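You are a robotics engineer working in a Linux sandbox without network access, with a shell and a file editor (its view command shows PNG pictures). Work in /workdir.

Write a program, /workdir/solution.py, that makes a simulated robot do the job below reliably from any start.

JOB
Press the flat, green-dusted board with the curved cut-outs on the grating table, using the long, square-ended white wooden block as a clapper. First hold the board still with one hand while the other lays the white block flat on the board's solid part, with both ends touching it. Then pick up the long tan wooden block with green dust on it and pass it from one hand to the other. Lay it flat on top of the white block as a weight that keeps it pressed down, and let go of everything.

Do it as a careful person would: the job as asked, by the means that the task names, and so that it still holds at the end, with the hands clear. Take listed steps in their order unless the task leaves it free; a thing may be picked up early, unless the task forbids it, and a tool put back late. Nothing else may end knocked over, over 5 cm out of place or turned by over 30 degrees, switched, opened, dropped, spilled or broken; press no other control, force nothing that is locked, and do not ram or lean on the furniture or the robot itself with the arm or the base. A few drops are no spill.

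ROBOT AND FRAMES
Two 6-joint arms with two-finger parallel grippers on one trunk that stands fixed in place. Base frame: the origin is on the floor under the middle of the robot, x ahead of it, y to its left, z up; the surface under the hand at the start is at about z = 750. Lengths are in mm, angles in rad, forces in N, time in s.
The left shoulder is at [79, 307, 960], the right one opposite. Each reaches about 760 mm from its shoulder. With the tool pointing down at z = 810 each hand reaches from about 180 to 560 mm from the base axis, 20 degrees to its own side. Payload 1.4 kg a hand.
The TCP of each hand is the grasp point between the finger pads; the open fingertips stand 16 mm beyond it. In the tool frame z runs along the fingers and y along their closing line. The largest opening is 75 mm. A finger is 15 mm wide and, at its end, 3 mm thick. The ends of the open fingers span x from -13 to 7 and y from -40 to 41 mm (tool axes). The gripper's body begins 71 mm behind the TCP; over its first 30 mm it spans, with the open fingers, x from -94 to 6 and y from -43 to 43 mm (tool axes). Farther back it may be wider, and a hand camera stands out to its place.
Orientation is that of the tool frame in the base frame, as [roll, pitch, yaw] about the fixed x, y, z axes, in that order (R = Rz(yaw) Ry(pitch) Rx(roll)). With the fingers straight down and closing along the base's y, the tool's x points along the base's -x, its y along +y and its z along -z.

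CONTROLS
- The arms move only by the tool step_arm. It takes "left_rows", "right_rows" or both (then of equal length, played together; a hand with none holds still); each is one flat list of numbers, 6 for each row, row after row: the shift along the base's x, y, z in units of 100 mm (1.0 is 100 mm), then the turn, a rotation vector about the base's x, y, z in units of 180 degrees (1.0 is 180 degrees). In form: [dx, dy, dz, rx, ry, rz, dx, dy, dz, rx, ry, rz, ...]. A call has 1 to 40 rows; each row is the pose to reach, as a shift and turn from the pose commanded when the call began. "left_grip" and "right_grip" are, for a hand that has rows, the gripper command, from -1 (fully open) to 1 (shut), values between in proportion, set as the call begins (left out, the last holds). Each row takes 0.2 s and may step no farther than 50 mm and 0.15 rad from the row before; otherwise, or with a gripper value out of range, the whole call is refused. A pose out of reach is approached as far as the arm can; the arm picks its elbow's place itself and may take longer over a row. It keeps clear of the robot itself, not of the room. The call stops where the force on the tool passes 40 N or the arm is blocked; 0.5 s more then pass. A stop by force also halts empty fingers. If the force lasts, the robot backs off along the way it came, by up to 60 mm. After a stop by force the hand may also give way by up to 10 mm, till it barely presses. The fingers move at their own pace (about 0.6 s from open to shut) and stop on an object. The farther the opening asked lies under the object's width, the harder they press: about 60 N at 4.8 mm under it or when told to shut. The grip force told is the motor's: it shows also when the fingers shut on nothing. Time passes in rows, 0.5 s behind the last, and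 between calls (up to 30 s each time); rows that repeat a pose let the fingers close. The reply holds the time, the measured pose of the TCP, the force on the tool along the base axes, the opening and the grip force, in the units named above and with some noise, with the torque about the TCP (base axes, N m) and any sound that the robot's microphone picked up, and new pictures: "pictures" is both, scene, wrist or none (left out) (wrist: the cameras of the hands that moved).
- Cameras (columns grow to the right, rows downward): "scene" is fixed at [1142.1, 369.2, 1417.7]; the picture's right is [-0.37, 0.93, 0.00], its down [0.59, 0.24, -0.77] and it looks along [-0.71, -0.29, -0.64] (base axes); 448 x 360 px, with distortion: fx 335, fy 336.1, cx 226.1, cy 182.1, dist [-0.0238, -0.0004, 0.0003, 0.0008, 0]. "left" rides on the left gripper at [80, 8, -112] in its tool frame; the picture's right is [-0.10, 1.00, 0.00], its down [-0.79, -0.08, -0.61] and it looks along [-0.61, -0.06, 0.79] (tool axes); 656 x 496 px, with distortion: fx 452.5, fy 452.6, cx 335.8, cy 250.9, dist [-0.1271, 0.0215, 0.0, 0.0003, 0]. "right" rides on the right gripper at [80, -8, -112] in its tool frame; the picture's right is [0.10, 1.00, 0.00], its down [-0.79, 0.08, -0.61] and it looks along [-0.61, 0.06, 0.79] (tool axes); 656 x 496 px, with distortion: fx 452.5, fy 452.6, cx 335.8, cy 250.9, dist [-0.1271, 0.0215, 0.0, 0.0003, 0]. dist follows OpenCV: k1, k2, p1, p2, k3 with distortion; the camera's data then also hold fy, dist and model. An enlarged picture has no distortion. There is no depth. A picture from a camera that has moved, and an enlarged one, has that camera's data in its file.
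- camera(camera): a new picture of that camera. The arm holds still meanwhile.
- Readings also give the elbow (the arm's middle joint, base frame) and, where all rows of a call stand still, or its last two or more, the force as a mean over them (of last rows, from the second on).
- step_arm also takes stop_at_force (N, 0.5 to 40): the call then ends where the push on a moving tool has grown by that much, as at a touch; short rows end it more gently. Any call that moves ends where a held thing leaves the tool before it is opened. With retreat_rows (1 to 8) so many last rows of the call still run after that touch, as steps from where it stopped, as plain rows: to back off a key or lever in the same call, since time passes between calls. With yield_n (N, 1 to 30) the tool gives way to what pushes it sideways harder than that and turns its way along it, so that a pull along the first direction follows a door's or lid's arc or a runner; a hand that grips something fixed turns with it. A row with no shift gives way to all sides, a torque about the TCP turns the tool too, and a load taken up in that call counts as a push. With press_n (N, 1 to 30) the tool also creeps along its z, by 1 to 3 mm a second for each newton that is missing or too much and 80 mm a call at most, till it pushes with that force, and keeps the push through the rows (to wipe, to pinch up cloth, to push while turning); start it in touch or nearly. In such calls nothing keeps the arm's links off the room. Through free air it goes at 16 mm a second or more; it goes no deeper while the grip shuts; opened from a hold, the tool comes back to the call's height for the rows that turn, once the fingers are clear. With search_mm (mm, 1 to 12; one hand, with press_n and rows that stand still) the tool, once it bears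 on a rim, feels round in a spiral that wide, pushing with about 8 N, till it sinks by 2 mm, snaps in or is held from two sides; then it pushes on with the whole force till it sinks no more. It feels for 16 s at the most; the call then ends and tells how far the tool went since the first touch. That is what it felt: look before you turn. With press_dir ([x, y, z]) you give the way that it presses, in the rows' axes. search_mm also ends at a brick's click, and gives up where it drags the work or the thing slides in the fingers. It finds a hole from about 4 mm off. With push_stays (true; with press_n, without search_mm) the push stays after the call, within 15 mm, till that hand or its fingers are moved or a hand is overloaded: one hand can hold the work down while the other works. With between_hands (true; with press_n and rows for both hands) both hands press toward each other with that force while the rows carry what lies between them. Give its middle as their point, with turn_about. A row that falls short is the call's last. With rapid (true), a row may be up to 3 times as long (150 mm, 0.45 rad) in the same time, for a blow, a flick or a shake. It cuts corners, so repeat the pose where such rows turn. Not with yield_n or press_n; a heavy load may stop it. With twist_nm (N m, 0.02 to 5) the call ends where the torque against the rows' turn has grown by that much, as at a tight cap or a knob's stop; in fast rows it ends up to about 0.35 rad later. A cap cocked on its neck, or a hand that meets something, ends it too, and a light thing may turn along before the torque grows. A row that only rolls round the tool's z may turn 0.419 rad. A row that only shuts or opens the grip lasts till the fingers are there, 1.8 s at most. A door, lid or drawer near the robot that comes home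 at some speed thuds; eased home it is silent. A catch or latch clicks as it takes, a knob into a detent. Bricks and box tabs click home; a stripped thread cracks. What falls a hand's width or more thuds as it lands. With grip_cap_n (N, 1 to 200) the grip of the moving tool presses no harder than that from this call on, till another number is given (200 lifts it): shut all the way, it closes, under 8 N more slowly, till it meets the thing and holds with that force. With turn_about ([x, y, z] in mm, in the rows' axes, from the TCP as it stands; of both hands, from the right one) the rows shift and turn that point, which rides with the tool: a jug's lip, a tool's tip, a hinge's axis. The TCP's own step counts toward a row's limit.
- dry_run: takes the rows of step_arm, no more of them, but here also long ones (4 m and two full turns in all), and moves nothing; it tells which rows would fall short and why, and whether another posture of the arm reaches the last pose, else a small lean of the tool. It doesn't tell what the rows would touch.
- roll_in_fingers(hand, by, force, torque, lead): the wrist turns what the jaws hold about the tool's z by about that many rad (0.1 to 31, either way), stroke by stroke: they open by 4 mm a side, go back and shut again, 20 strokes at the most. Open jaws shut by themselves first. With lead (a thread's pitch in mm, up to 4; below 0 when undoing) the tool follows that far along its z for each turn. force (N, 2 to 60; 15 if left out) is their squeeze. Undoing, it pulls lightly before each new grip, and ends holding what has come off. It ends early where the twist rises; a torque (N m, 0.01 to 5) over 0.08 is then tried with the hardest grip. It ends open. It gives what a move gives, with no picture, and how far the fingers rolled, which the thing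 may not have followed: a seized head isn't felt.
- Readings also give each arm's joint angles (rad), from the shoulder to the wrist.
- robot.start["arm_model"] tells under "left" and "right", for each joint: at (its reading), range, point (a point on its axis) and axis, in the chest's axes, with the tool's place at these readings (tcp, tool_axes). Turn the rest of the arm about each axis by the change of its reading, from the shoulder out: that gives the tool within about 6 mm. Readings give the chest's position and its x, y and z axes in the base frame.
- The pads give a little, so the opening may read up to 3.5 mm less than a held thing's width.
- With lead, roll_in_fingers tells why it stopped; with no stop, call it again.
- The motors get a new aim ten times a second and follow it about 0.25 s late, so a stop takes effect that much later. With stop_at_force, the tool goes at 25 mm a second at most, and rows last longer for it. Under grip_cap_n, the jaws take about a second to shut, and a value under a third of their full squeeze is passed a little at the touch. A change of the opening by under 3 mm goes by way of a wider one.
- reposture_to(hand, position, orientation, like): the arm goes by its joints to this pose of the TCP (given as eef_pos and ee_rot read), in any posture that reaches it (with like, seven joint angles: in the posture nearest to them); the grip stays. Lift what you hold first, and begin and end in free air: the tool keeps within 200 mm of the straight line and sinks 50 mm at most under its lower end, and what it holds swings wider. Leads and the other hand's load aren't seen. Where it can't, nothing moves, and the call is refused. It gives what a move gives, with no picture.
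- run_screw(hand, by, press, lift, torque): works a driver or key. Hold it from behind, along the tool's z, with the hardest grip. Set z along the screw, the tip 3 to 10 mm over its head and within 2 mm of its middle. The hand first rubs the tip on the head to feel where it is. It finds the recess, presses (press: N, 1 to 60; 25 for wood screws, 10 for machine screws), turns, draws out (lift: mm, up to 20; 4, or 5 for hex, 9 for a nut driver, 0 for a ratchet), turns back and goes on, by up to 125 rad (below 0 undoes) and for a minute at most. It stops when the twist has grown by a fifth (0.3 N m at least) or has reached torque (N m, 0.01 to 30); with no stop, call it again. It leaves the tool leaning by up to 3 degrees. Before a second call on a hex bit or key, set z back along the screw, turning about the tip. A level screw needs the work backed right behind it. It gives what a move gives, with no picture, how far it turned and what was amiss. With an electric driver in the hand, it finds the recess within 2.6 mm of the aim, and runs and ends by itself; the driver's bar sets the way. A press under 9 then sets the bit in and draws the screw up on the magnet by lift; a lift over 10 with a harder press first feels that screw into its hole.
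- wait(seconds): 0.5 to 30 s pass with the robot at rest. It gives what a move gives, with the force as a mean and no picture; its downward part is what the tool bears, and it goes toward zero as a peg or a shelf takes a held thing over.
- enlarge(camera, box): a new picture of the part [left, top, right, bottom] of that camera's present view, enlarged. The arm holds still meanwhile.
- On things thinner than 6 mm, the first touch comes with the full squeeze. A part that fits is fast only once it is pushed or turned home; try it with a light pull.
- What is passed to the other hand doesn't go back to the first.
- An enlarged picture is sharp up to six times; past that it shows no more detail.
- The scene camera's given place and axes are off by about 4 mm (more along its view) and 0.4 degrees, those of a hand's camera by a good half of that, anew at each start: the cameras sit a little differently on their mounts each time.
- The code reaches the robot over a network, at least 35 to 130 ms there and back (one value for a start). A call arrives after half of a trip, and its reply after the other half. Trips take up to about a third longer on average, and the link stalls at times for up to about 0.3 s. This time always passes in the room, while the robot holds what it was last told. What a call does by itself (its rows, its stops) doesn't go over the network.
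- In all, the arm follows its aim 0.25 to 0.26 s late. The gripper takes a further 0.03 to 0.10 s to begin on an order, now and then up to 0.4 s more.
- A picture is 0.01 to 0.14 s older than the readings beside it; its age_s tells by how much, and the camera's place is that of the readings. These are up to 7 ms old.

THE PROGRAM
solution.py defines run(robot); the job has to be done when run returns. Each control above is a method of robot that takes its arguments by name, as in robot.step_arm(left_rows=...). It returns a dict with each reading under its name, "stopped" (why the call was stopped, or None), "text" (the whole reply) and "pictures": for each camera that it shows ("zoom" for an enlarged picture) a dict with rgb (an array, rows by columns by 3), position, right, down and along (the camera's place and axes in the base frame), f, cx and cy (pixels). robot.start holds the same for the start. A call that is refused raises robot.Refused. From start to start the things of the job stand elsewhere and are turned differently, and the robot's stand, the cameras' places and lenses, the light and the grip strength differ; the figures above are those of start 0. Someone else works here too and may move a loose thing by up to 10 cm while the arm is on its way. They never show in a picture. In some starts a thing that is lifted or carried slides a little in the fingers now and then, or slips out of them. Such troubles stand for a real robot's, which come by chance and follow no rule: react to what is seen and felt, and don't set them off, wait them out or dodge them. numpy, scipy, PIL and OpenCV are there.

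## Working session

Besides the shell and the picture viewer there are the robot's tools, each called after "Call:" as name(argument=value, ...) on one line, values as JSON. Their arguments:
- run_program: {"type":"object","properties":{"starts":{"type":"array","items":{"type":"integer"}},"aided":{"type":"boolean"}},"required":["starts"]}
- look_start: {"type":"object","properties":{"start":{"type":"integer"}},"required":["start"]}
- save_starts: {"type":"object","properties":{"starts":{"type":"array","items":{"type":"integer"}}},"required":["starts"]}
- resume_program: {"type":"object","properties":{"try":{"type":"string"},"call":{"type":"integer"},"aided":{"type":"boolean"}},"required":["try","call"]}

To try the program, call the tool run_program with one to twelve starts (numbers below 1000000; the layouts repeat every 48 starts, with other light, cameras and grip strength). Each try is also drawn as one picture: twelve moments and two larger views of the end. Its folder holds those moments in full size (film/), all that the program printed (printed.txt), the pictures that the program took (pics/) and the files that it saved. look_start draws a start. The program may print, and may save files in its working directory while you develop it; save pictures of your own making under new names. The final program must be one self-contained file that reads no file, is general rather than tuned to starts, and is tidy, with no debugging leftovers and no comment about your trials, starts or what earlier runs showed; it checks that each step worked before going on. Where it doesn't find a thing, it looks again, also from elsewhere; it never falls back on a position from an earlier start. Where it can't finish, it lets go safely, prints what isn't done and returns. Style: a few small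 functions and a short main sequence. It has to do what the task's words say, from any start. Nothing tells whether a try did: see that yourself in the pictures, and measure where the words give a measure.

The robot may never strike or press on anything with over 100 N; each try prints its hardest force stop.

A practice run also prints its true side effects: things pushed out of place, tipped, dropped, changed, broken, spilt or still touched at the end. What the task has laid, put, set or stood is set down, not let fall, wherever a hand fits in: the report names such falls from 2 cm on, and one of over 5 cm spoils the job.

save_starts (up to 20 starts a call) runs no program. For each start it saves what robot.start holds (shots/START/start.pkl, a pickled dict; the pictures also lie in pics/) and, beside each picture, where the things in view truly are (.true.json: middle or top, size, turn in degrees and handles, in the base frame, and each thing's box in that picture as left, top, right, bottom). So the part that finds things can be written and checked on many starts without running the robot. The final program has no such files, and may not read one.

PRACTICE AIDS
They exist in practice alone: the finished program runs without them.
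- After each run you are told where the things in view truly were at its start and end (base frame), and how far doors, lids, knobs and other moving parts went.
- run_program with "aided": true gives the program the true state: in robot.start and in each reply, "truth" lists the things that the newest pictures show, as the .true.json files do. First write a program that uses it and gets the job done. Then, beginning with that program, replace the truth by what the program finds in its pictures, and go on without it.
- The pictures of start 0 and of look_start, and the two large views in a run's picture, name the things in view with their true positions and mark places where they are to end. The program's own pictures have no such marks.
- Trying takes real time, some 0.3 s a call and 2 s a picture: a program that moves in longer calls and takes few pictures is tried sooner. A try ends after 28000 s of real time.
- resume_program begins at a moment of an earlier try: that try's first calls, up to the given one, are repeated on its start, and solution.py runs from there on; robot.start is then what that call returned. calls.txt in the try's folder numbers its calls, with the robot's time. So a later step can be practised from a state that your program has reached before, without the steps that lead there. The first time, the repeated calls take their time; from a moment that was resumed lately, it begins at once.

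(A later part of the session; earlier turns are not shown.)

View /workdir/dev/a.png

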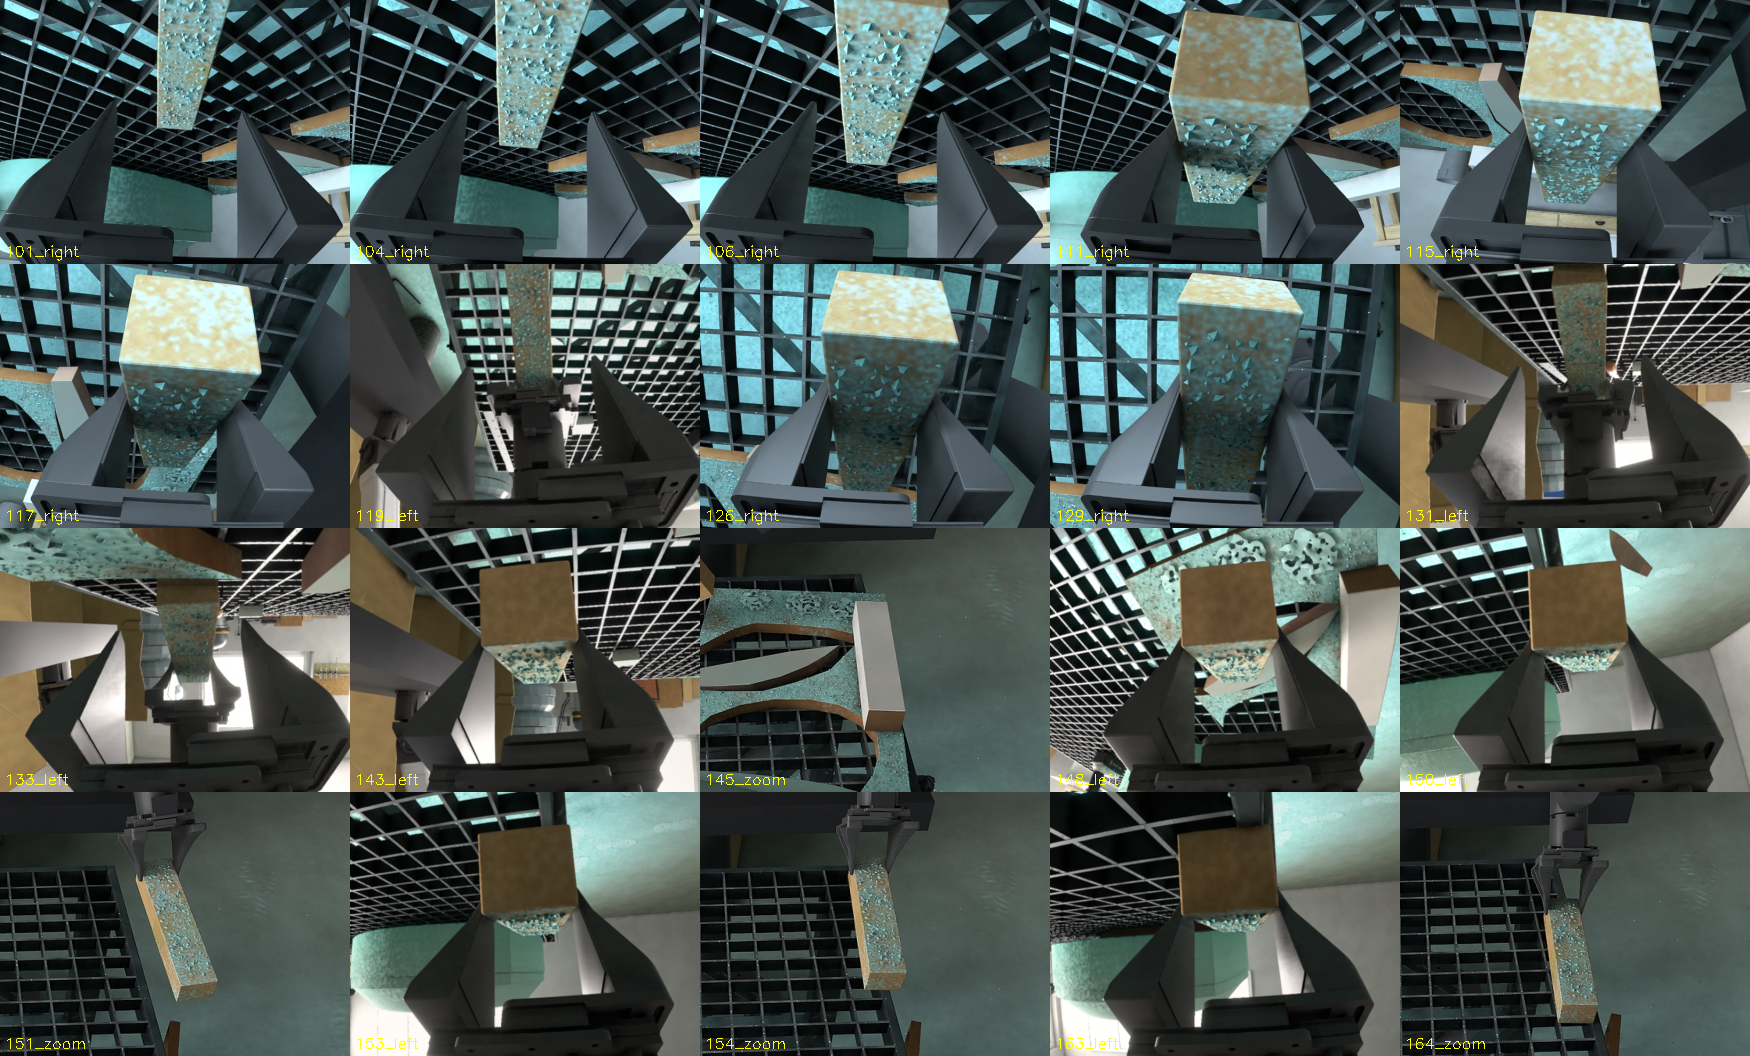

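```bash
cd /workdir; ls; ls dev; wc -l dev/core.py dev/vision.py solution.py; cat dev/core.py
```

```text
dev
pics
runs
shots
solution.py
start0
a.png
aided1.py
b.png
build.py
common.py
core.py
core_b.py
core_c4.py
core_c5.py
core_draft.py
core_old.py
ev.py
g2.py
g3.py
grid.py
holds.pkl
kin.py
lib_explore.py
o1.txt
o2.txt
offs.sh
patch.py
pics.py
pk.sh
scenes0.png
scenes1.png
scenes2.png
scenes3.png
sh2.py
sh3.py
sheet.py
stats.py
t10.py
t11.py
t2.py
t3.py
t4.py
t5.py
t6.py
t7.py
t8.py
t9.py
t_droop.py
t_hold.py
t_hold2.py
t_hold3.py
t_mask.py
t_plate.py
t_scene.py
top.png
tr.sh
truths.txt
vis.py
vision.py
vision0.py
vision_a.py
vision_b.py
vision_c4.py
vision_c5.py
  462 dev/core.py
  194 dev/vision.py
  652 solution.py
 1308 total
"""Lay the white block on the held board, then pass the dusty block between the hands and stack it on top.

Poses are 4x4 matrices in the base frame (mm). A block's x axis runs along it, its z axis up.
A hand's z axis runs from the TCP back along the fingers, its x axis away from its camera.
"""
from itertools import islice, product

import cv2
import numpy as np
from numpy.linalg import inv, norm
from scipy.spatial.transform import Rotation

TABLE = 750.0
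CARRY_HEIGHT = 885.0
SLAB_EDGE = np.array([176.0, 0.0, 860.0])  # upper front edge of the slab that the arms stand on


class Trouble(Exception):
    """A step did not work."""


def frame(x=0.0, y=0.0, z=0.0, heading=0.0, pitch=0.0, roll=0.0):
    """A pose from a place and angles in degrees."""
    pose = np.eye(4)
    pose[:3, :3] = Rotation.from_euler("ZYX", [heading, pitch, roll], degrees=True).as_matrix()
    pose[:3, 3] = x, y, z
    return pose


def parts(pose):
    """x, y, z, heading, pitch and roll of a pose."""
    return np.r_[pose[:3, 3], Rotation.from_matrix(pose[:3, :3]).as_euler("ZYX", degrees=True)]


def raised(pose, by):
    return frame(z=by) @ pose


def apart(one, other):
    """How far apart two poses of a thing are, seen from above, 100 mm to either side of its middle."""
    return max(norm((one - other)[:2] @ (x, 0, 0, 1)) for x in (-100, 100))


def aligned(pose, heading):
    """The same block, described from the end that makes it point nearest to this heading."""
    return pose if np.cos(np.radians(parts(pose)[3] - heading)) > 0 else pose @ frame(heading=180)

#VISION

# ---------------------------------------------------------------- moving

# Corners of the gripper's body and of one finger, in the hand's frame.
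BODY = [(x, y, z) for x in (-6, 94) for y in (-60, 60) for z in (68, 100)]
FINGER = np.array([(-7, 0, -16), (13, 4, -16), (-12, 0, 65), (-12, 23, 65), (90, 0, 71), (90, 23, 71)])


class Hand:
    """One arm, with the block it holds (load), that block's pose in it (grasp) and its readings' error (tilt)."""

    def __init__(self, robot, side, readings):
        self.robot, self.side, self.readings = robot, side, readings
        self.sign = 1 if side == "left" else -1
        self.tilt = np.eye(3)
        self.load, self.grasp, self.has_held, self.balks = None, None, set(), 0

    def read(self, name):
        return self.readings[f"{self.side}_{name}"]

    @property
    def pose(self):
        pose = frame(*self.read("eef_pos"))
        pose[:3, :3] = self.tilt @ Rotation.from_euler("xyz", self.read("ee_rot")).as_matrix() @ np.diag([-1, 1, -1])
        return pose

    def outward(self, pose):
        """Heading from the arm's foot to a pose."""
        return np.degrees(np.arctan2(pose[1, 3] - 300 * self.sign, pose[0, 3] - 60))

    def rows(self, goals, stride, swing):
        """step_arm rows through these poses, each of at most stride mm and swing degrees."""
        here, rows = self.pose, []
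        last = parts(here)
        for goal in map(parts, goals):
            way = goal - last
            count = int(max(norm(way[:3]) / stride, norm(way[3:]) / swing)) + 1
            for share in np.arange(1, count + 1) / count:
                pose = frame(*(last + share * way))
                turn = Rotation.from_matrix(pose[:3, :3] @ here[:3, :3].T).as_rotvec()
                rows.append(np.r_[(pose - here)[:3, 3] / 100, self.tilt.T @ turn / np.pi])
            last = goal
        return np.array(rows)

    def step(self, rows, **options):
        reply = self.robot.step_arm(**{f"{self.side}_rows": np.ravel(rows).tolist()}, **options)
        self.readings.update(reply)
        if self.load and not self.gripping():
            raise Trouble(f"the {self.load.name} is not in the {self.side} hand")
        return reply["stopped"]

    def reaches(self, *goals):
        rows = self.rows(goals, 40, 8)
        return "every row is in reach" in self.robot.dry_run(**{f"{self.side}_rows": rows.ravel().tolist()})["text"]

    def move(self, *goals, stride=35):
        rows = self.rows(goals, stride, 7)
        stopped = self.step(rows[:40])
        if stopped:
            raise Trouble(f"the {self.side} hand was stopped: {stopped}")
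        if len(rows) > 40:
            self.move(goals[-1], stride=stride)

    def settle(self, goal):
        """Go gently to a pose near by, and take out what the soft joints leave over."""
        for _ in range(4):
            self.step(self.rows([goal], 10, 4)[:40], stop_at_force=20)
            off = parts(inv(goal) @ self.pose)
            if norm(off[:3]) < 3 and norm(off[3:]) < 1.5:
                return
        if norm(off[:3]) > 10:
            self.balks += 1
            raise Trouble(f"the {self.side} hand does not get to its place")

    def bear_down(self, force, **options):
        """Creep down until the fingertips or their load rest on something."""
        for _ in range(10):
            height = self.pose[2, 3]
            self.step(np.zeros((10, 6)), press_n=force, press_dir=[0, 0, -1], **options)
            if height - self.pose[2, 3] < 2.5:
                return
        raise Trouble(f"the {self.side} hand meets nothing below it")

    def fingers(self, command):
        self.step(np.zeros(6), **{f"{self.side}_grip": command})

    def release(self):
        self.load = None
        self.fingers(-1)

    def gripping(self):
        return 38 < self.read("grip_width") < 57 and self.read("gripper_force") > 10

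    def look(self):
        """A picture from this hand; the grating in it shows how the hand is truly turned."""
        picture = dict(self.robot.camera(camera=self.side)["pictures"][self.side])
        pose, half = self.pose, self.read("grip_width") / 2
        pose[:3, :3] = self.tilt.T @ pose[:3, :3]
        picture["hidden"] = [silhouette(picture, pose, BODY)]
        picture["hidden"] += [silhouette(picture, pose, (FINGER + (0, half, 0)) * (1, s, 1)) for s in (1, -1)]
        if self.load:
            picture["hidden"].append(silhouette(picture, pose @ self.grasp, self.load.corners * 1.05))
        tilt = grating_tilt(picture)
        if tilt is not None:
            self.tilt = tilt
        for axis in ("right", "down", "along"):
            picture[axis] = self.tilt @ picture[axis]
        picture["position"] = pose[:3, 3] + self.tilt @ (picture["position"] - pose[:3, 3])
        return picture

    def take(self, block, pose):
        """Shut the fingers on a block, which they centre and square up."""
        along, _, up, _, pitch, _ = parts(inv(self.pose) @ pose)
        self.load, self.grasp = block, frame(along, 0, up, pitch=pitch)
        block.last_seen = None
        self.fingers(1)
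        self.has_held.add(block)
        self.balks = 0

    def check_load(self):
        """The held block's pose. At a steep lean only its end is in view, so the pinched spot is taken as known."""
        picture = self.look()
        along, _, up, _, pitch, _ = parts(self.grasp)
        guess = self.pose @ frame(along, 0, up, pitch=pitch)
        picture["hidden"] = picture["hidden"][:1]
        spread = (20, 5, 22, 2, 32, 2) if pitch < 36 else (4, 5, 0, 2, 32, 2)
        seen = find(0.2, picture, self.load, guess, spread, (inv(guess) @ self.pose)[:3, 3])
        if seen is not None:
            self.grasp = inv(self.pose) @ seen
        print('      grasp', parts(inv(self.grasp)).round(1))  # DEV
        return self.pose @ self.grasp

    def carry(self, place, stride=25):
        self.move(place @ inv(self.grasp), stride=stride)

    def lift(self):
        x, y, _, heading, *_ = parts(self.pose @ self.grasp)
        self.carry(frame(x, y, CARRY_HEIGHT + 10, heading), stride=20)

    def put_down(self):
        self.bear_down(4)
        self.park()

    def park(self):
        """Let go, draw back along the fingers, then go up and aside."""
        self.load = None
        if 3 < self.read("grip_width") < 72:
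            self.release()
        back = self.pose @ frame(z=np.clip(950 - self.pose[2, 3], 0, 70))
        self.move(back, raised(back, max(900 - back[2, 3], 0)), stride=20)
        self.move(frame(320, 380 * self.sign, 990))


# ---------------------------------------------------------------- the job

STRIP = frame(-65, 122, (BOARD.height + WHITE.height) / 2, -6)  # the white block on the board's solid long side
ON_TOP = frame(z=(WHITE.height + DUSTY.height) / 2)
HOLD_SPOT = frame(-205, -100)
HANDOVER = frame(370, -90, CARRY_HEIGHT, 90)
WAITING = frame(-20, -25, 80)  # a carried block, from the place where it is to lie
TOLERANCE = np.array([13, 6, 1, 3, 1, 1])  # of a laid block, in the order of parts()

# Ways to hold a block, best first: the hand, then the arguments of grip_on().
GRIPS = [("left", 30, 45), ("left", 22, 45), ("right", 28, 60), ("right", 21, 63), ("right", 8, 74), ("right", 0, 76),
         ("right", 8, 60), ("right", 0, 60), ("left", 40, 45), ("left", 10, 45), ("right", 0, 52)]
GRIPS += [("right", 0, 66, roll) for roll in (8, -8, 13, -13)]


def grip_on(lean, offset, roll=0):
    """The hand's pose on a block: behind the middle and leaning back, which leaves room for the other hand."""
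    return frame(-offset, 0, 4 + abs(roll) / 2, pitch=-lean, roll=roll)


def overhang(lean):
    """How far a leaning gripper stands out ahead of its TCP."""
    return 94 * np.cos(np.radians(lean)) - 48 * np.sin(np.radians(lean))


def lookouts(hands):
    """Pictures of the table from above, taken by these hands."""
    for hand in hands:
        for y, heading in ((380, 0), (140, -10)):
            hand.move(frame(290, y * hand.sign, 1000, heading * hand.sign))
            yield hand.look()
        hand.park()


def locate(left, right, thing):
    """Where a thing was last seen; if it is lost, the scene camera and the hands' cameras search in turn."""
    if thing.last_seen is None:
        if thing.misses % 2:
            pictures = lookouts(hand for hand in (left, right) if not hand.load)
        else:
            pictures = [left.robot.camera(camera="scene")["pictures"]["scene"]]
        score, pose = max((fit(picture, thing, *thing.area) for picture in pictures), key=lambda found: found[0])
        thing.note(pose if score > 0.15 else None)
    return thing.last_seen


def confirm(hand, thing, expected, within=25):
    """A thing's pose as the hand's camera shows it now, which has to be near the expected one."""
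    thing.note(find(0.28, hand.look(), thing, expected, thing.leeway))
    if apart(thing.last_seen, expected) > within:
        raise Trouble(f"the {thing.name} is not where it was expected")
    return thing.last_seen


def grips_in_reach(hands, pose):
    """Best first: a hand that reaches the block, the block's pose from the end to hold it by, and the grip on it."""
    for margin, (side, *style) in product((18, 0), GRIPS):
        for hand in (hand for hand in hands if hand.side == side):
            near_end, grip = aligned(pose, hand.outward(pose)), grip_on(*style)
            for end in (near_end, near_end @ frame(heading=180)):
                if hand.reaches(raised(end @ grip, 110), frame(-margin, 0, -10) @ end @ grip):
                    yield hand, end, grip


def check_hold(hand):
    """A block that has swung down in the fingers is lowered about its low end, to be picked up afresh."""
    x, y, _, heading, pitch, _ = parts(hand.check_load() @ frame(90))
    if pitch > 18:
        hand.carry(frame(x, y, TABLE + 48, heading) @ frame(-115), stride=10)
        hand.put_down()
        raise Trouble(f"the block swung down in the {hand.side} hand")


def pick(hands, block, pose):
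    """Come down on the block, looking again at each stage in case it is moved, and lift it."""
    failed_grips = sum(hand.balks for hand in hands)
    options = list(islice(grips_in_reach(hands, pose), failed_grips + 1))
    if not options:
        block.note(None, "is out of reach")
    hand, pose, grip = options[-1]
    print(block.name, hand.side, parts(pose @ grip).round())  # DEV
    hand.release()
    hand.move(raised(pose @ grip, 110))
    pose = confirm(hand, block, pose, within=40)
    hand.move(raised(pose @ grip, 65))
    for height in (48, 0):
        pose = confirm(hand, block, pose)
        hand.settle(raised(pose @ grip, height))
    hand.take(block, pose)
    hand.lift()
    check_hold(hand)


def pass_over(right, left):
    """The right hand holds its block out across the robot, and the left takes it from the other end."""
    block = right.load
    left.release()
    for _ in range(2):
        right.carry(HANDOVER)
        check_hold(right)
    along, _, _, _, pitch, _ = parts(inv(right.grasp))
    taken = along + overhang(-pitch) + 10
    lean = next((lean for lean in (30, 34, 38) if taken + overhang(lean) < 76), 42)
    grip = grip_on(lean, np.clip(taken + overhang(lean), 45, 90))
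    pose = aligned(right.pose @ right.grasp, -90)
    for back, up in ((60, 45), (35, 20)):
        left.move(pose @ frame(-back, 0, up) @ grip)
        pose = find(0.28, left.look(), block, pose, (35, 25, 20, 8, 12, 3))
        if pose is None or not right.gripping():
            raise Trouble(f"the left hand does not see the {block.name} in the right hand")
    left.settle(pose @ grip)
    left.take(block, pose)
    right.park()
    left.lift()
    check_hold(left)


def fetch(left, right, block, hands):
    """Get a block into the left hand, the one that reaches the board's solid side."""
    if not (left.load or right.load):
        pick([left] if block in left.has_held else hands, block, locate(left, right, block))
    if right.load:
        pass_over(right, left)


def hold_board(hand, board):
    """Press the shut fingertips on the board's near corner, and keep them there."""
    def touch():
        spot = board @ HOLD_SPOT
        return frame(*spot[:2, 3], TABLE + BOARD.height, hand.outward(spot), -25) @ frame(z=16)

    hand.fingers(1)
    hand.move(raised(touch(), 150) @ frame(pitch=10))
    board = confirm(hand, BOARD, board, within=30)
    hand.move(raised(touch(), 45))
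    confirm(hand, BOARD, board)
    hand.settle(raised(touch(), 18))
    hand.bear_down(10, push_stays=True)
    if not -8 < hand.pose[2, 3] - touch()[2, 3] < 22:
        raise Trouble("the fingertips did not come to rest on the board")
    confirm(hand, BOARD, board)


def sight(robot, thing, guess, within):
    """A thing's pose in a close-up from the scene camera; height and tilt, which that cannot tell, stay as guessed."""
    view = robot.start["pictures"]["scene"]
    size, half = view["rgb"].shape[1::-1], np.array([90, 72])
    middle = np.ravel(pixels(view, camera_axes(view) @ (guess[:3, 3:] - view["position"][:, None])))
    middle = np.clip(middle, half, size - half).astype(int)
    close_up = robot.enlarge(camera="scene", box=np.r_[middle - half, middle + half].tolist())["pictures"]["zoom"]
    pose = find(0.2, close_up, thing, guess, (within, within, 0, 10, 0, 0))
    if pose is None:
        thing.note(None, "is not where the scene camera should show it")
    return pose


def survey(left, right, thing, above_table):
    """The scene camera's view of a thing to lay a block on."""
    x, y, _, heading, *_ = parts(aligned(locate(left, right, thing), 0))
    return sight(left.robot, thing, frame(x, y, TABLE + above_table + thing.height / 2, heading), 55)


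def lies_right(robot, block, place, slack):
    """Whether a block lies in its place, and the shift from it to that place."""
    shift = inv(sight(robot, block, place, 25)) @ place
    print('      off', block.name, parts(inv(shift)).round(1))  # DEV
    return np.all(abs(parts(shift)) < slack * TOLERANCE), shift


def take_aim(hand, place):
    """Hover over a place that the scene camera has seen, and find out where the hand's own readings put it."""
    aim = place
    for height, within in ((45, 45), (20, 25)):
        hand.carry(raised(aim, height), stride=20)
        held = hand.check_load()
        aim = held @ inv(sight(hand.robot, hand.load, place @ inv(aim) @ held, within)) @ place
        print('      off', hand.load.name, parts(inv(aim) @ held).round(1))  # DEV
    return aim


def set_down(hand, place):
    """Lower the held block until it rests, and let go only when it is seen to lie flat in its place."""
    hand.check_load()
    block, aim = hand.load, take_aim(hand, place)
    for slack in (1, 1.2, 1.4, 1.5):
        hand.settle(aim @ frame(-6, 0, 10) @ inv(hand.grasp))
        hand.bear_down(4)
        x, y, z, heading, pitch, _ = parts(hand.check_load())
        in_place, shift = lies_right(hand.robot, block, place, slack)
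        aim = frame(x, y, z, heading) @ shift
        if in_place and abs(pitch) < 4.5 * slack:
            break
        hand.carry(frame(x, y, z + 35, heading, pitch), stride=15)
        hand.carry(raised(aim, 25), stride=15)
        hand.check_load()
    else:
        raise Trouble(f"the {block.name} does not come to rest in its place")
    block.last_seen = block.laid_at = place
    hand.release()
    hand.move(raised(hand.pose, 80), stride=15)
    if not lies_right(hand.robot, block, place, 1.8)[0]:
        raise Trouble(f"the {block.name} did not stay in its place")


def lay_clapper(left, right):
    """lay the white block on the board while the board is held"""
    board = locate(left, right, BOARD)
    fetch(left, right, WHITE, (left, right))
    left.carry(survey(left, right, BOARD, 0) @ STRIP @ WAITING)
    hold_board(right, board)
    set_down(left, survey(left, right, BOARD, 0) @ STRIP)


def lay_weight(left, right):
    """pass the dusty block between the hands and lay it on the white block"""
    fetch(left, right, DUSTY, (right,))
    left.carry(aligned(HANDOVER, -90))
    clapper = survey(left, right, WHITE, BOARD.height)
    if apart(clapper, WHITE.laid_at) > 35:
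        raise Trouble("the white block no longer lies where it was laid")
    left.carry(clapper @ ON_TOP @ WAITING)
    set_down(left, clapper @ ON_TOP)


def make_room(left, right):
    """Park the empty hands, and lift what a hand still holds."""
    for hand in sorted((right, left), key=Hand.gripping):
        if hand.load and hand.gripping():
            hand.lift()
        else:
            hand.park()


def let_go(left, right):
    """set down what is still held and draw both hands clear"""
    for hand in (hand for hand in (left, right) if hand.load):
        hand.put_down()


def persist(step, left, right):
    """Run a step from a clear start, again and again until its checks pass; tells whether they did."""
    for _ in range(14):
        try:
            make_room(left, right)
            step(left, right)
            return True
        except (Trouble, left.robot.Refused) as trouble:
            print(f"Trouble: {trouble}.")
    return False


def run(robot):
    readings = dict(robot.start)
    left, right = Hand(robot, "left", readings), Hand(robot, "right", readings)
    to_do = [lay_clapper, lay_weight]
    while to_do and persist(to_do[0], left, right):
        to_do.pop(0)
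    if not persist(let_go, left, right):
        to_do.append(let_go)
    for step in to_do:
        print(f"Not done: {step.__doc__}.")
```

```bash
cd /workdir; cat dev/vision.py; cat dev/build.py; cat dev/patch.py
```

```text
# ---------------------------------------------------------------- seeing

def ramp(value, zero, one):
    return np.clip((value - zero) / (one - zero), 0, 1)


def tints(rgb, blur):
    """Warmth (red over blue), greenness and brightness of the blurred picture."""
    red, green, blue = cv2.split(np.log(cv2.GaussianBlur(rgb.astype(np.float32), (0, 0), blur) + 6))
    return red - blue, 2 * green - red - blue, np.exp((red + green + blue) / 3)


def colour_masks(rgb, scale):
    """How well each pixel fits each kind of surface; scale is in pixels per mm."""
    warm, green, light = tints(rgb, 0.7)
    mean_warm, mean_green, _ = tints(rgb, max(2 * scale, 0.7))
    lit = 0.5 * ramp(light, 30, 60) + 0.5 * ramp(light, 60, 130)
    white = lit * ramp(green, 0.18, 0.09) * ramp(warm, 0.4, 0.22) * ramp(warm, -0.25, -0.13)
    bar = np.ones((2 * int(3 * scale) + 1,) * 2, np.uint8)
    return {
        "wood": ramp(warm, 0.08, 0.3) * ramp(light, 12, 24),
        "white": cv2.morphologyEx(white, cv2.MORPH_OPEN, bar),
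        "dusty": lit * ramp(mean_green, 0.04, 0.12) * ramp(mean_warm, -0.24, -0.08) * ramp(mean_warm, 0.6, 0.3),
        "green": ramp(light, 40, 80) * ramp(green, 0.1, 0.2) * ramp(warm, 0.15, -0.05),
    }


class Thing:
    """An upright prism, kept as points round each face with the edge's direction and the face's normal.

    area is the guess and spread (see fit) of a full search, leeway the spread of a search near a known pose.
    """

    def __init__(self, name, outline, height, top_colour, side_colours, area, leeway):
        self.name, self.height, self.area, self.leeway = name, height, area, leeway
        self.last_seen, self.laid_at, self.misses = None, None, 0
        top = np.c_[outline, np.full(len(outline), height / 2)]
        low = top - [0, 0, height]
        faces = [(top, top_colour)]
        faces += [(np.array([top[i - 1], low[i - 1], low[i], top[i]]), c) for i, c in enumerate(side_colours)]
        self.corners, self.rims = np.r_[top, low], {}
        spacing = norm(top - np.roll(top, 1, 0), axis=1).sum() / 160
        for face, colour in faces:
            normal = np.cross(face, np.roll(face, -1, 0)).sum(0)
            for a, b in zip(face, np.roll(face, -1, 0)):
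                count = int(norm(b - a) / spacing) + 1
                self.rims.setdefault(colour, []).extend(
                    (a + (b - a) * (i + 0.5) / count, (b - a) / norm(b - a), normal) for i in range(count))
        self.rims = {colour: np.array(rim, np.float32) for colour, rim in self.rims.items()}

    def note(self, pose, fault="is not to be seen"):
        """Keep where the thing is seen; None means that it has to be searched for."""
        self.last_seen = pose
        if pose is None:
            self.misses += 1
            raise Trouble(f"the {self.name} {fault}")


def rectangle(length, width):
    return np.array([(1, 1), (-1, 1), (-1, -1), (1, -1)]) * (length / 2, width / 2)


BOARD_OUTLINE = [(-286, -122), (-135, -145), (-172, -90), (-190, -50), (-176, 45), (-152, 110), (-77, 42), (-38, -48),
                 (-37, -95), (-46, -172), (62, -170), (8, -122), (-16, -70), (-19, -10), (-8, 40), (15, 78), (55, 97),
                 (110, 88), (160, 52), (194, 8), (206, -25), (242, 10), (268, 55), (286, 112), (-262, 168)]
BOARD = Thing("board", BOARD_OUTLINE, 22, "green", ["wood"] * 25,
              (frame(620, 80, TABLE + 11), (220, 220, 0, 30, 0, 0)), (110, 110, 10, 20, 0, 0))
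WHITE = Thing("white block", rectangle(235, 50), 48, "white", ["wood", "white"] * 2,
              (frame(450, -170, TABLE + 24), (250, 480, 0, 100, 0, 0)), (110, 110, 30, 40, 0, 0))
DUSTY = Thing("dusty block", rectangle(228, 50), 45, "dusty", ["wood"] * 4,
              (frame(450, -170, TABLE + 22.5), (250, 480, 0, 100, 0, 0)), (110, 110, 30, 40, 0, 0))


def camera_axes(picture):
    return np.array([picture["right"], picture["down"], picture["along"]])


def pixels(picture, points):
    """Columns and rows of points given in the camera's axes, with x, y and z along the second last index."""
    depth = np.where(points[..., 2, :] > 15, points[..., 2, :], np.nan)
    x, y = points[..., 0, :] / depth, points[..., 1, :] / depth
    k1, k2 = map(float, picture.get("dist", (0, 0))[:2])
    square = x * x + y * y
    bend = 1 + square * (k1 + k2 * square)
    return picture["f"] * bend * x + picture["cx"], picture.get("fy", picture["f"]) * bend * y + picture["cy"]


def contrast(picture, mask, rim, turns, centres, reach):
    """For many poses: the mask reach mm inside each rim point less the mask as far outside (NaN where out of
    sight), and the rim's length in the picture there."""
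    axes = camera_axes(picture)
    turns, centres = (axes @ turns).astype(np.float32), ((centres - picture["position"]) @ axes.T).astype(np.float32)
    facing = -np.einsum("nij,ni->nj", turns, centres) @ rim[:, 2].T > (rim[:, 0] * rim[:, 2]).sum(1)
    points = turns @ rim[:, 0].T + centres[..., None]
    ahead, _, above = SLAB_EDGE - picture["position"]
    past_slab = axes @ (max(-above, 0), 0, ahead) @ points > 0
    u, v = pixels(picture, points)
    u_on, v_on = pixels(picture, points + turns @ rim[:, 1].T)
    length = np.hypot(u_on - u, v_on - v) + 1e-6
    gain = np.maximum(reach * picture["f"] / points[:, 2].clip(15), 1.5).astype(np.float32) / length
    du, dv = (v_on - v) * gain, (u - u_on) * gain
    inside, outside = (cv2.remap(mask, np.nan_to_num(u + s * du, nan=-9), np.nan_to_num(v + s * dv, nan=-9),
                                 cv2.INTER_LINEAR, borderValue=np.nan) for s in (1, -1))
    return np.where(facing & past_slab, inside - outside, np.nan), length


def contrasts(picture, masks, thing, turns, centres, reach, every):
    """contrast() over all of a thing's rims."""
    return np.concatenate([contrast(picture, masks[colour], rim[::every], turns, centres, reach)
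                           for colour, rim in thing.rims.items()], axis=2)


def silhouette(picture, pose, corners):
    """The outline, in the picture, of the convex body with these corners."""
    points = np.asarray(corners) @ pose[:3, :3].T + pose[:3, 3] - picture["position"]
    outline = np.column_stack(pixels(picture, camera_axes(picture) @ points.T))
    return cv2.convexHull(np.nan_to_num(outline).clip(-5000, 5000).astype(np.int32))


def clear_view(picture):
    """1 where the picture shows the room, NaN where the gripper or its load is in the way."""
    clear = np.ones(picture["rgb"].shape[:2], np.float32)
    for outline in picture.get("hidden", ()):
        cv2.fillConvexPoly(clear, outline, np.nan)
    return clear


def fit(picture, thing, guess, spread, pivot=(0, 0, 0)):
    """The best score, and its pose, within spread (as in frame) of the guess, turning about a point of the thing.

    A population of poses is bred from coarse to fine; a pose scores where its edges lie on the colours' borders.
    """
    random, spread = np.random.default_rng(0), np.array(spread, float)
    scale = picture["f"] / norm(guess[:3, 3] - picture["position"])
    masks, clear = colour_masks(picture["rgb"], scale), clear_view(picture)
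    grain = np.array([1, 0.6, 0.6, 0.5, 0.4, 0.4])
    tries = random.uniform(-1, 1, (int(np.clip(np.prod(1 + spread / grain / 5), 2000, 40000)), 6))
    for blur in (12, 10, 8, 6, 5, 4, 3, 3, 2, 2, 1.5, 1.2, 1, 0.8, 0.8):
        sigma = max(0.4 * blur * scale, 0.6)
        soft = {colour: cv2.GaussianBlur(masks[colour], (0, 0), sigma) * clear for colour in thing.rims}
        scores = []
        for shifts in np.array_split(tries * spread, len(tries) // 4000 + 1):
            turns = guess[:3, :3] @ Rotation.from_euler("ZYX", shifts[:, 3:], degrees=True).as_matrix()
            centres = guess[:3, 3] + (shifts[:, :3] + pivot) @ guess[:3, :3].T - turns @ pivot
            steps, lengths = contrasts(picture, soft, thing, turns, centres, blur, int(blur / 3) + 1)
            scores.append(np.nansum((steps - 0.25) * lengths, 1) / steps.shape[1] / scale)
        tries = tries[np.argsort(0.001 * (tries ** 2).sum(1) - np.concatenate(scores))][:2000]
        distinct = np.unique(np.round(tries * spread / (grain * blur ** 2 / 3)), axis=0, return_index=True)[1]
        best = tries[np.sort(distinct)[:int(20 * blur) + 20]]
        a, b, c = best[(random.random((3, 800)) ** 2 * len(best)).astype(int)]
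        jitter = random.normal(size=a.shape) * random.random((800, 1)) * np.minimum(grain * blur / (spread + 1e-6), 0.3)
        tries = np.r_[best, np.clip(a + 0.5 * (b - c) * random.integers(0, 2, (800, 1)) + jitter, -1, 1)]
    pose = guess @ frame(*pivot) @ frame(*best[0] * spread) @ inv(frame(*pivot))
    steps, lengths = contrasts(picture, soft, thing, pose[None, :3, :3], pose[None, :3, 3], 3, 1)
    return np.nansum(steps * lengths) / max(lengths[np.isfinite(steps)].sum(), 80 * scale), pose


def find(least, *search):
    """The fitted pose, or None if its score stays under least."""
    score, pose = fit(*search)
    return pose if score > least else None


def rays(picture, points):
    """Directions, in the base frame, in which these pixels look."""
    lens = np.array([[picture["f"], 0, picture["cx"]], [0, picture["fy"], picture["cy"]], [0, 0, 1]])
    flat = cv2.undistortPoints(points.astype(float).reshape(-1, 1, 2), lens, np.array(picture["dist"]))[:, 0]
    directions = np.c_[flat, np.ones(len(flat))] @ camera_axes(picture)
    return directions / norm(directions, axis=1, keepdims=True)


def grating_tilt(picture):
    """The small turn that makes the grating's bars run along x and y; None if too few of them are seen."""
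    grey = (16 * np.sqrt(cv2.cvtColor(picture["rgb"], cv2.COLOR_RGB2GRAY).astype(float))).astype(np.uint8)
    lines = cv2.createLineSegmentDetector().detect(grey)[0].reshape(-1, 2, 2)
    length = norm(lines[:, 0] - lines[:, 1], axis=1)
    u, v = np.minimum(lines.mean(1).astype(int), np.array(grey.shape[::-1]) - 1).T
    masks = colour_masks(picture["rgb"], 2)
    clear = cv2.blur(10 * np.isnan(clear_view(picture)) + masks["wood"] + masks["white"], (17, 17))[v, u] < 0.1
    first, last = rays(picture, lines[:, 0]), rays(picture, lines[:, 1])
    keep = clear & (length > 12) & (first[:, 2] < -0.15)
    planes, middles, length = np.cross(first, last)[keep], (first + last)[keep] / 2, length[keep]
    planes /= norm(planes, axis=1, keepdims=True)
    turn, each = np.eye(3), np.arange(len(planes))
    for tolerance in np.radians([6, 5, 4, 3, 3, 2, 2, 1.5, 1, 1, 0.7, 0.7, 0.5, 0.5]):
        normals, lever = planes @ turn.T, np.sqrt(1 - (middles @ turn.T)[:, :2] ** 2)
        axis = np.argmin(abs(normals[:, :2] / lever), axis=1)
        miss = (normals[:, :2] / lever)[each, axis]
        slope = np.cross(normals, np.eye(3)[axis]) / lever[each, axis, None]
        weighted = slope.T * np.minimum(length, 40) / (1 + (miss / tolerance) ** 2) ** 2
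        turn = Rotation.from_rotvec(-np.linalg.solve(weighted @ slope + np.eye(3), weighted @ miss)).as_matrix() @ turn
    quality = np.linalg.eigvalsh(weighted @ slope)[0]
    print('      tilt', np.degrees(Rotation.from_matrix(turn).as_rotvec()).round(1), round(quality))  # DEV
    return turn if quality > 40 else None
import sys
mode=sys.argv[1]; vis=sys.argv[2] if len(sys.argv)>2 else 'vision.py'
s=open('/workdir/dev/core.py').read().replace('#VISION\n','\n'+open('/workdir/dev/'+vis).read()+'\n')
if mode!='final': s+=open('/workdir/dev/patch.py').read()+'USE_TRUTH=%s\n'%(mode=='truth')
if mode=='final': s=''.join(l for l in s.splitlines(True) if '# DEV' not in l)
open('/workdir/solution.py','w').write(s); compile(s,'s','exec')


# ---- development only
import pickle, sys, time, traceback
LOG=[]; TRUTH={}
import builtins
_OUT=open('trace.txt','w')
def print(*a,**k):
    builtins.print(*a,file=_OUT,flush=True)
    if not str(a[0]).startswith((' ','1','2','3','4','5','6','7','8','9')): builtins.print(*a)
KEY={'white block':'white wooden block','dusty block':'dusty wooden block','board':'routed offcut'}
def _stack():
    return '/'.join(f.name for f in traceback.extract_stack() if f.filename==traceback.extract_stack()[-1].filename and f.name not in ('_stack','run','_run','call','find','fit','persist','lay_clapper','lay_weight','sight','fetch','<genexpr>','step','<lambda>'))
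def _f(v): return '['+' '.join('%.1f'%x for x in v)+']'
class Spy:
    def __init__(s,r): s._r=r; s.start=r.start; s.Refused=r.Refused; s.n=0
    def __getattr__(s,name):
        def call(**k):
            r=getattr(s._r,name)(**k); s.n+=1
            for t in r.get('truth') or []: TRUTH[t['name']]=dict(t,at=r.get('time_s'))
            if name=='dry_run':
                if 'every row' not in r['text']: print('      dry',r['text'][:160].replace('\n',' '))
                return r
            h='left' if 'left_rows' in k or k.get('camera')=='left' else 'right'
            if name=='step_arm':
                extra=[x for x in r['text'].split('\n') if not x.startswith(('time_s','left_','right_','chest','stops so far','left joints','right joints'))]
                print('%3d %5.1f %s %s p%s F%s w%.1f %.0f'%(s.n,r['time_s'],_stack(),h[0].upper(),_f(r[h+'_eef_pos']),_f(r[h+'_wrist_force']),r[h+'_grip_width'],r[h+'_gripper_force']),extra or '',('R'+_f(r['right_eef_pos'][2:])+_f(r['right_wrist_force'])) if 'set_down' in _stack() else '')
            if r.get('pictures'): LOG.append(dict(kind='pic',n=s.n,tag=_stack(),reply=r))
            return r
        return call
_fit=fit
def fit(picture,thing,guess,spread,pivot=(0,0,0)):
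    t0=time.process_time(); score,got=_fit(picture,thing,guess,spread,pivot); t0=time.process_time()-t0
    t=TRUTH.get(KEY[thing.name]); g=parts(got)
    print('      fit',_stack().split('/')[-2:][0],thing.name,'%.2f'%score,_f(g),('err %s tilt %s'%(_f(np.r_[g[:3]-t['centre'],(g[3]-t['yaw']+90)%180-90]),t['tilt'])) if t else '')
    LOG.append(dict(kind='find',tag=_stack(),thing=thing.name,guess=guess,spread=spread,pivot=pivot,TRUTH=dict(TRUTH),got=got,score=score,truth=t,picture=picture))
    return score,got
_run=run
def run(robot):
    for t in robot.start.get('truth') or []: TRUTH[t['name']]=dict(t,at=0)
    try: _run(Spy(robot))
    except Exception: traceback.print_exc(file=sys.stdout)
    finally: pickle.dump(LOG,open('log.pkl','wb'))
```

```bash
cd /workdir/dev; cp ../solution.py final_c5.py; python3 build.py vision; cat tr.sh offs.sh pk.sh; cat sh3.py; cat pics.py; ls ../runs | tail -15
```

```text
#!/bin/bash
# tr.sh RUN from to : compact trace
awk '/^      (tilt|score|grasp|fit|off)/{printf " |%s",$0;next}{printf "\n%s",$0}' /workdir/runs/$1/trace.txt | sed -e 's/  */ /g' -e 's/\.0\([] ,]\)/\1/g' -e 's/check_load/chk/g' -e 's/ block//' | awk -v a=${2:-0} -v b=${3:-999} '{if($1+0>0)n=$1+0} n>=a&&n<=b' | cut -c1-${4:-260}
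#!/bin/bash
for r in /workdir/runs/$1; do echo -n "${r##*_}: "; grep -E "^      off |Trouble|stopped|short by" $r/trace.txt | sed -e 's/  */ /g' -e 's/ off \(.\)[a-z]* block /\1/' -e 's/\[ /[/' | awk '{if($0~/short by/){if($1!="dry")printf "(reach@%s) ",$1}else if($0~/stopped/){printf "(stop@%s) ",$1}else if($0~/^[wd]\[/){gsub(/\]/,"");split(substr($0,3),a," "); printf "%s[%.0f %.0f %.0f %.0f %.0f %.0f] ",substr($0,1,1),a[1],a[2],a[3],a[4],a[5],a[6]}else printf "%s ",substr($0,1,120)}'; echo; done
#!/bin/bash
./tr.sh $1 $2 $3 600 | grep -vE "make_room|^ dry|release" | sed -e 's/hand out of reach, approached as far as the arm can: row [0-9]* //' -e 's/ (1 is at the shoulder)//' -e 's/; the commanded pose now lies[^"]*//' -e 's/ 0 0\] err/] err/' -e 's/fit pick//' -e 's/pick\///' | cut -c1-${4:-280}
from ev import *
ims=[]
for e in entries(sys.argv[1]):
    if eval(sys.argv[2],dict(t=e['tag'],n=e['n'],th=e['thing'],r=e['run'])):
        ims.append(('%s %d %s %.2f'%(e['run'],e['n'],e['tag'][:12],e['score']),draw(e['picture'],TH[e['thing']],e['got'])))
print(len(ims)); sheet(ims[:30],int(sys.argv[3]) if len(sys.argv)>3 else 4,int(sys.argv[4]) if len(sys.argv)>4 else 420)
import sys,glob,os,numpy as np
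from PIL import Image
from sheet import sheet
run,lo,hi=sys.argv[1],int(sys.argv[2]),int(sys.argv[3])
fs=[f for f in sorted(glob.glob(f'/workdir/runs/{run}/pics/*.png')) if lo<=int(os.path.basename(f)[:3])<=hi]
sheet([(os.path.basename(f)[:-4],np.array(Image.open(f).convert('RGB'))) for f in fs][:30],int(sys.argv[4]) if len(sys.argv)>4 else 5,int(sys.argv[5]) if len(sys.argv)>5 else 350)
026_start43
026_start45
026_start47
027_start100
027_start101
027_start102
027_start103
027_start104
027_start105
027_start106
027_start107
027_start108
027_start109
027_start110
027_start111
```

Call:
run_program(starts=[107,110,111], aided=true)

```text
start 107: the program ran to its end; ended at 402 s after 683 calls; force stops 0; side effects: none; picture: runs/028_start107/film.png
truly, at the start (base frame, mm): routed offcut middle [627.0, 157.0, 761.0], turned 180.0 degrees; white wooden block middle [470.0, -66.0, 774.0], turned 4.0 degrees; dusty wooden block middle [289.0, -269.0, 772.0], turned 178.0 degrees; thin wooden sliver middle [496.0, 93.0, 764.0], turned 180.0 degrees
truly, at the end (base frame, mm): routed offcut middle [626.0, 157.0, 761.0], turned 180.0 degrees; white wooden block middle [566.0, 279.0, 796.0], turned -7.0 degrees; dusty wooden block middle [289.0, -269.0, 772.0], turned 178.0 degrees; wood file middle [546.0, -548.0, 765.0], turned -81.0 degrees; medium hex key middle [465.0, -630.0, 754.0], turned -174.0 degrees; steel rule middle [369.0, -672.0, 751.0], turned 94.0 degrees; white foam scrap middle [625.0, -478.0, 764.0], turned -168.0 degrees; thin wooden sliver middle [494.0, 103.0, 764.0], turned 178.0 degrees
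white block left [416. -84. 778.   4. -30.   0.]
dusty block right [ 227. -284.  776.   -2.    0.    0.]
Trouble: the dusty block is not where it was expected.
Trouble: the dusty block is out of reach.
dusty block right [ 233. -268.  776.   -2.    0.    0.]
Trouble: the dusty block is not where it was expected.
Trouble: the dusty block is out of reach.
dusty block right [ 227. -284.  776.   -2.    0.    0.]
Trouble: the dusty block is not where it was expected.
Trouble: the dusty block is out of reach.
dusty block right [ 231. -267.  776.   -2.    0.    0.]
Trouble: the dusty block is not where it was expected.
Trouble: the dusty block is out of reach.
dusty block right [ 227. -284.  776.   -2.    0.    0.]
Trouble: the dusty block is not where it was expected.
Trouble: the dusty block is out of reach.
dusty block right [ 231. -267.  776.   -2.    0.    0.]
Trouble: the dusty block is not where it was expected.
Trouble: the dusty block is out of reach.
dusty block right [ 227. -284.  776.   -2.    0.    0.]
Trouble: the dusty block is not where it was expected.
Trouble: the dusty block is out of reach.
Not done: pass the dusty block between the hands and lay it on the white block.

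start 110: the program ran to its end; ended at 465 s after 286 calls; force stops 0; side effects: none; picture: runs/028_start110/film.png
truly, at the start (base frame, mm): routed offcut middle [551.0, 152.0, 761.0], turned 180.0 degrees; white wooden block middle [288.0, -70.0, 774.0], turned 180.0 degrees; dusty wooden block middle [394.0, -242.0, 772.0], turned -149.0 degrees; thin wooden sliver middle [466.0, 97.0, 764.0], turned 180.0 degrees; wood file middle [442.0, -548.0, 765.0], turned -81.0 degrees; white foam scrap middle [521.0, -478.0, 764.0], turned -168.0 degrees
truly, at the end (base frame, mm): routed offcut middle [551.0, 152.0, 761.0], turned 180.0 degrees; white wooden block middle [486.0, 272.0, 796.0], turned -4.0 degrees; dusty wooden block middle [363.0, -143.0, 772.0], turned -88.0 degrees; wood file middle [442.0, -548.0, 765.0], turned -81.0 degrees; white foam scrap middle [521.0, -478.0, 764.0], turned -168.0 degrees; medium hex key middle [361.0, -630.0, 754.0], turned -174.0 degrees; steel rule middle [265.0, -672.0, 751.0], turned 94.0 degrees; thin wooden sliver middle [466.0, 97.0, 764.0], turned 180.0 degrees
white block right [207. -75. 778.   0.  -8.   0.]
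Trouble: the white block is not where it was expected.
white block right [249. -88. 780.  -1.  -8.   0.]
Trouble: the white block is not where it was expected.
white block right [ 294. -123.  779.   -1.   -8.    0.]
dusty block right [ 338. -279.  776.   32.  -28.    0.]
Trouble: the block swung down in the right hand.
dusty block right [ 286. -300.  776.   31.   -8.    0.]
Trouble: the left hand does not see the dusty block in the right hand.
Trouble: the left hand does not see the dusty block in the right hand.
Trouble: the left hand does not see the dusty block in the right hand.
Trouble: the left hand does not see the dusty block in the right hand.
Trouble: the left hand does not see the dusty block in the right hand.
Trouble: the left hand does not see the dusty block in the right hand.
Trouble: the left hand does not see the dusty block in the right hand.
Trouble: the left hand does not see the dusty block in the right hand.
Trouble: the left hand does not see the dusty block in the right hand.
Trouble: the left hand does not see the dusty block in the right hand.
Trouble: the left hand does not see the dusty block in the right hand.
Trouble: the left hand does not see the dusty block in the right hand.
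Trouble: the left hand does not see the dusty block in the right hand.
Not done: pass the dusty block between the hands and lay it on the white block.

start 111: the program ran to its end; ended at 341 s after 190 calls; force stops 0; side effects: none; picture: runs/028_start111/film.png
truly, at the start (base frame, mm): routed offcut middle [669.0, 107.0, 761.0], turned 180.0 degrees; white wooden block middle [390.0, -120.0, 774.0], turned 2.0 degrees; dusty wooden block middle [506.0, -346.0, 772.0], turned 36.0 degrees; thin wooden sliver middle [544.0, 55.0, 764.0], turned 180.0 degrees
truly, at the end (base frame, mm): routed offcut middle [669.0, 107.0, 761.0], turned 180.0 degrees; white wooden block middle [602.0, 233.0, 796.0], turned -7.0 degrees; dusty wooden block middle [601.0, 232.0, 842.0], turned 172.0 degrees; wood file middle [569.0, -598.0, 765.0], turned -81.0 degrees; medium hex key middle [488.0, -680.0, 754.0], turned -174.0 degrees; steel rule middle [392.0, -722.0, 751.0], turned 94.0 degrees; white foam scrap middle [648.0, -528.0, 764.0], turned -168.0 degrees
white block left [ 350. -127.  778.    2.  -30.    0.]
Trouble: the board is not to be seen.
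Trouble: the board is not where it was expected.
Trouble: the board is not where it was expected.
Trouble: the board is not where it was expected.
Trouble: the board is not where it was expected.
Trouble: the board is not where it was expected.
Trouble: the board is not where it was expected.
dusty block right [ 464. -385.  776.   37.  -28.    0.]
Trouble: the dusty block is not in the right hand.
dusty block right [ 451. -390.  776.   40.  -28.    0.]
```

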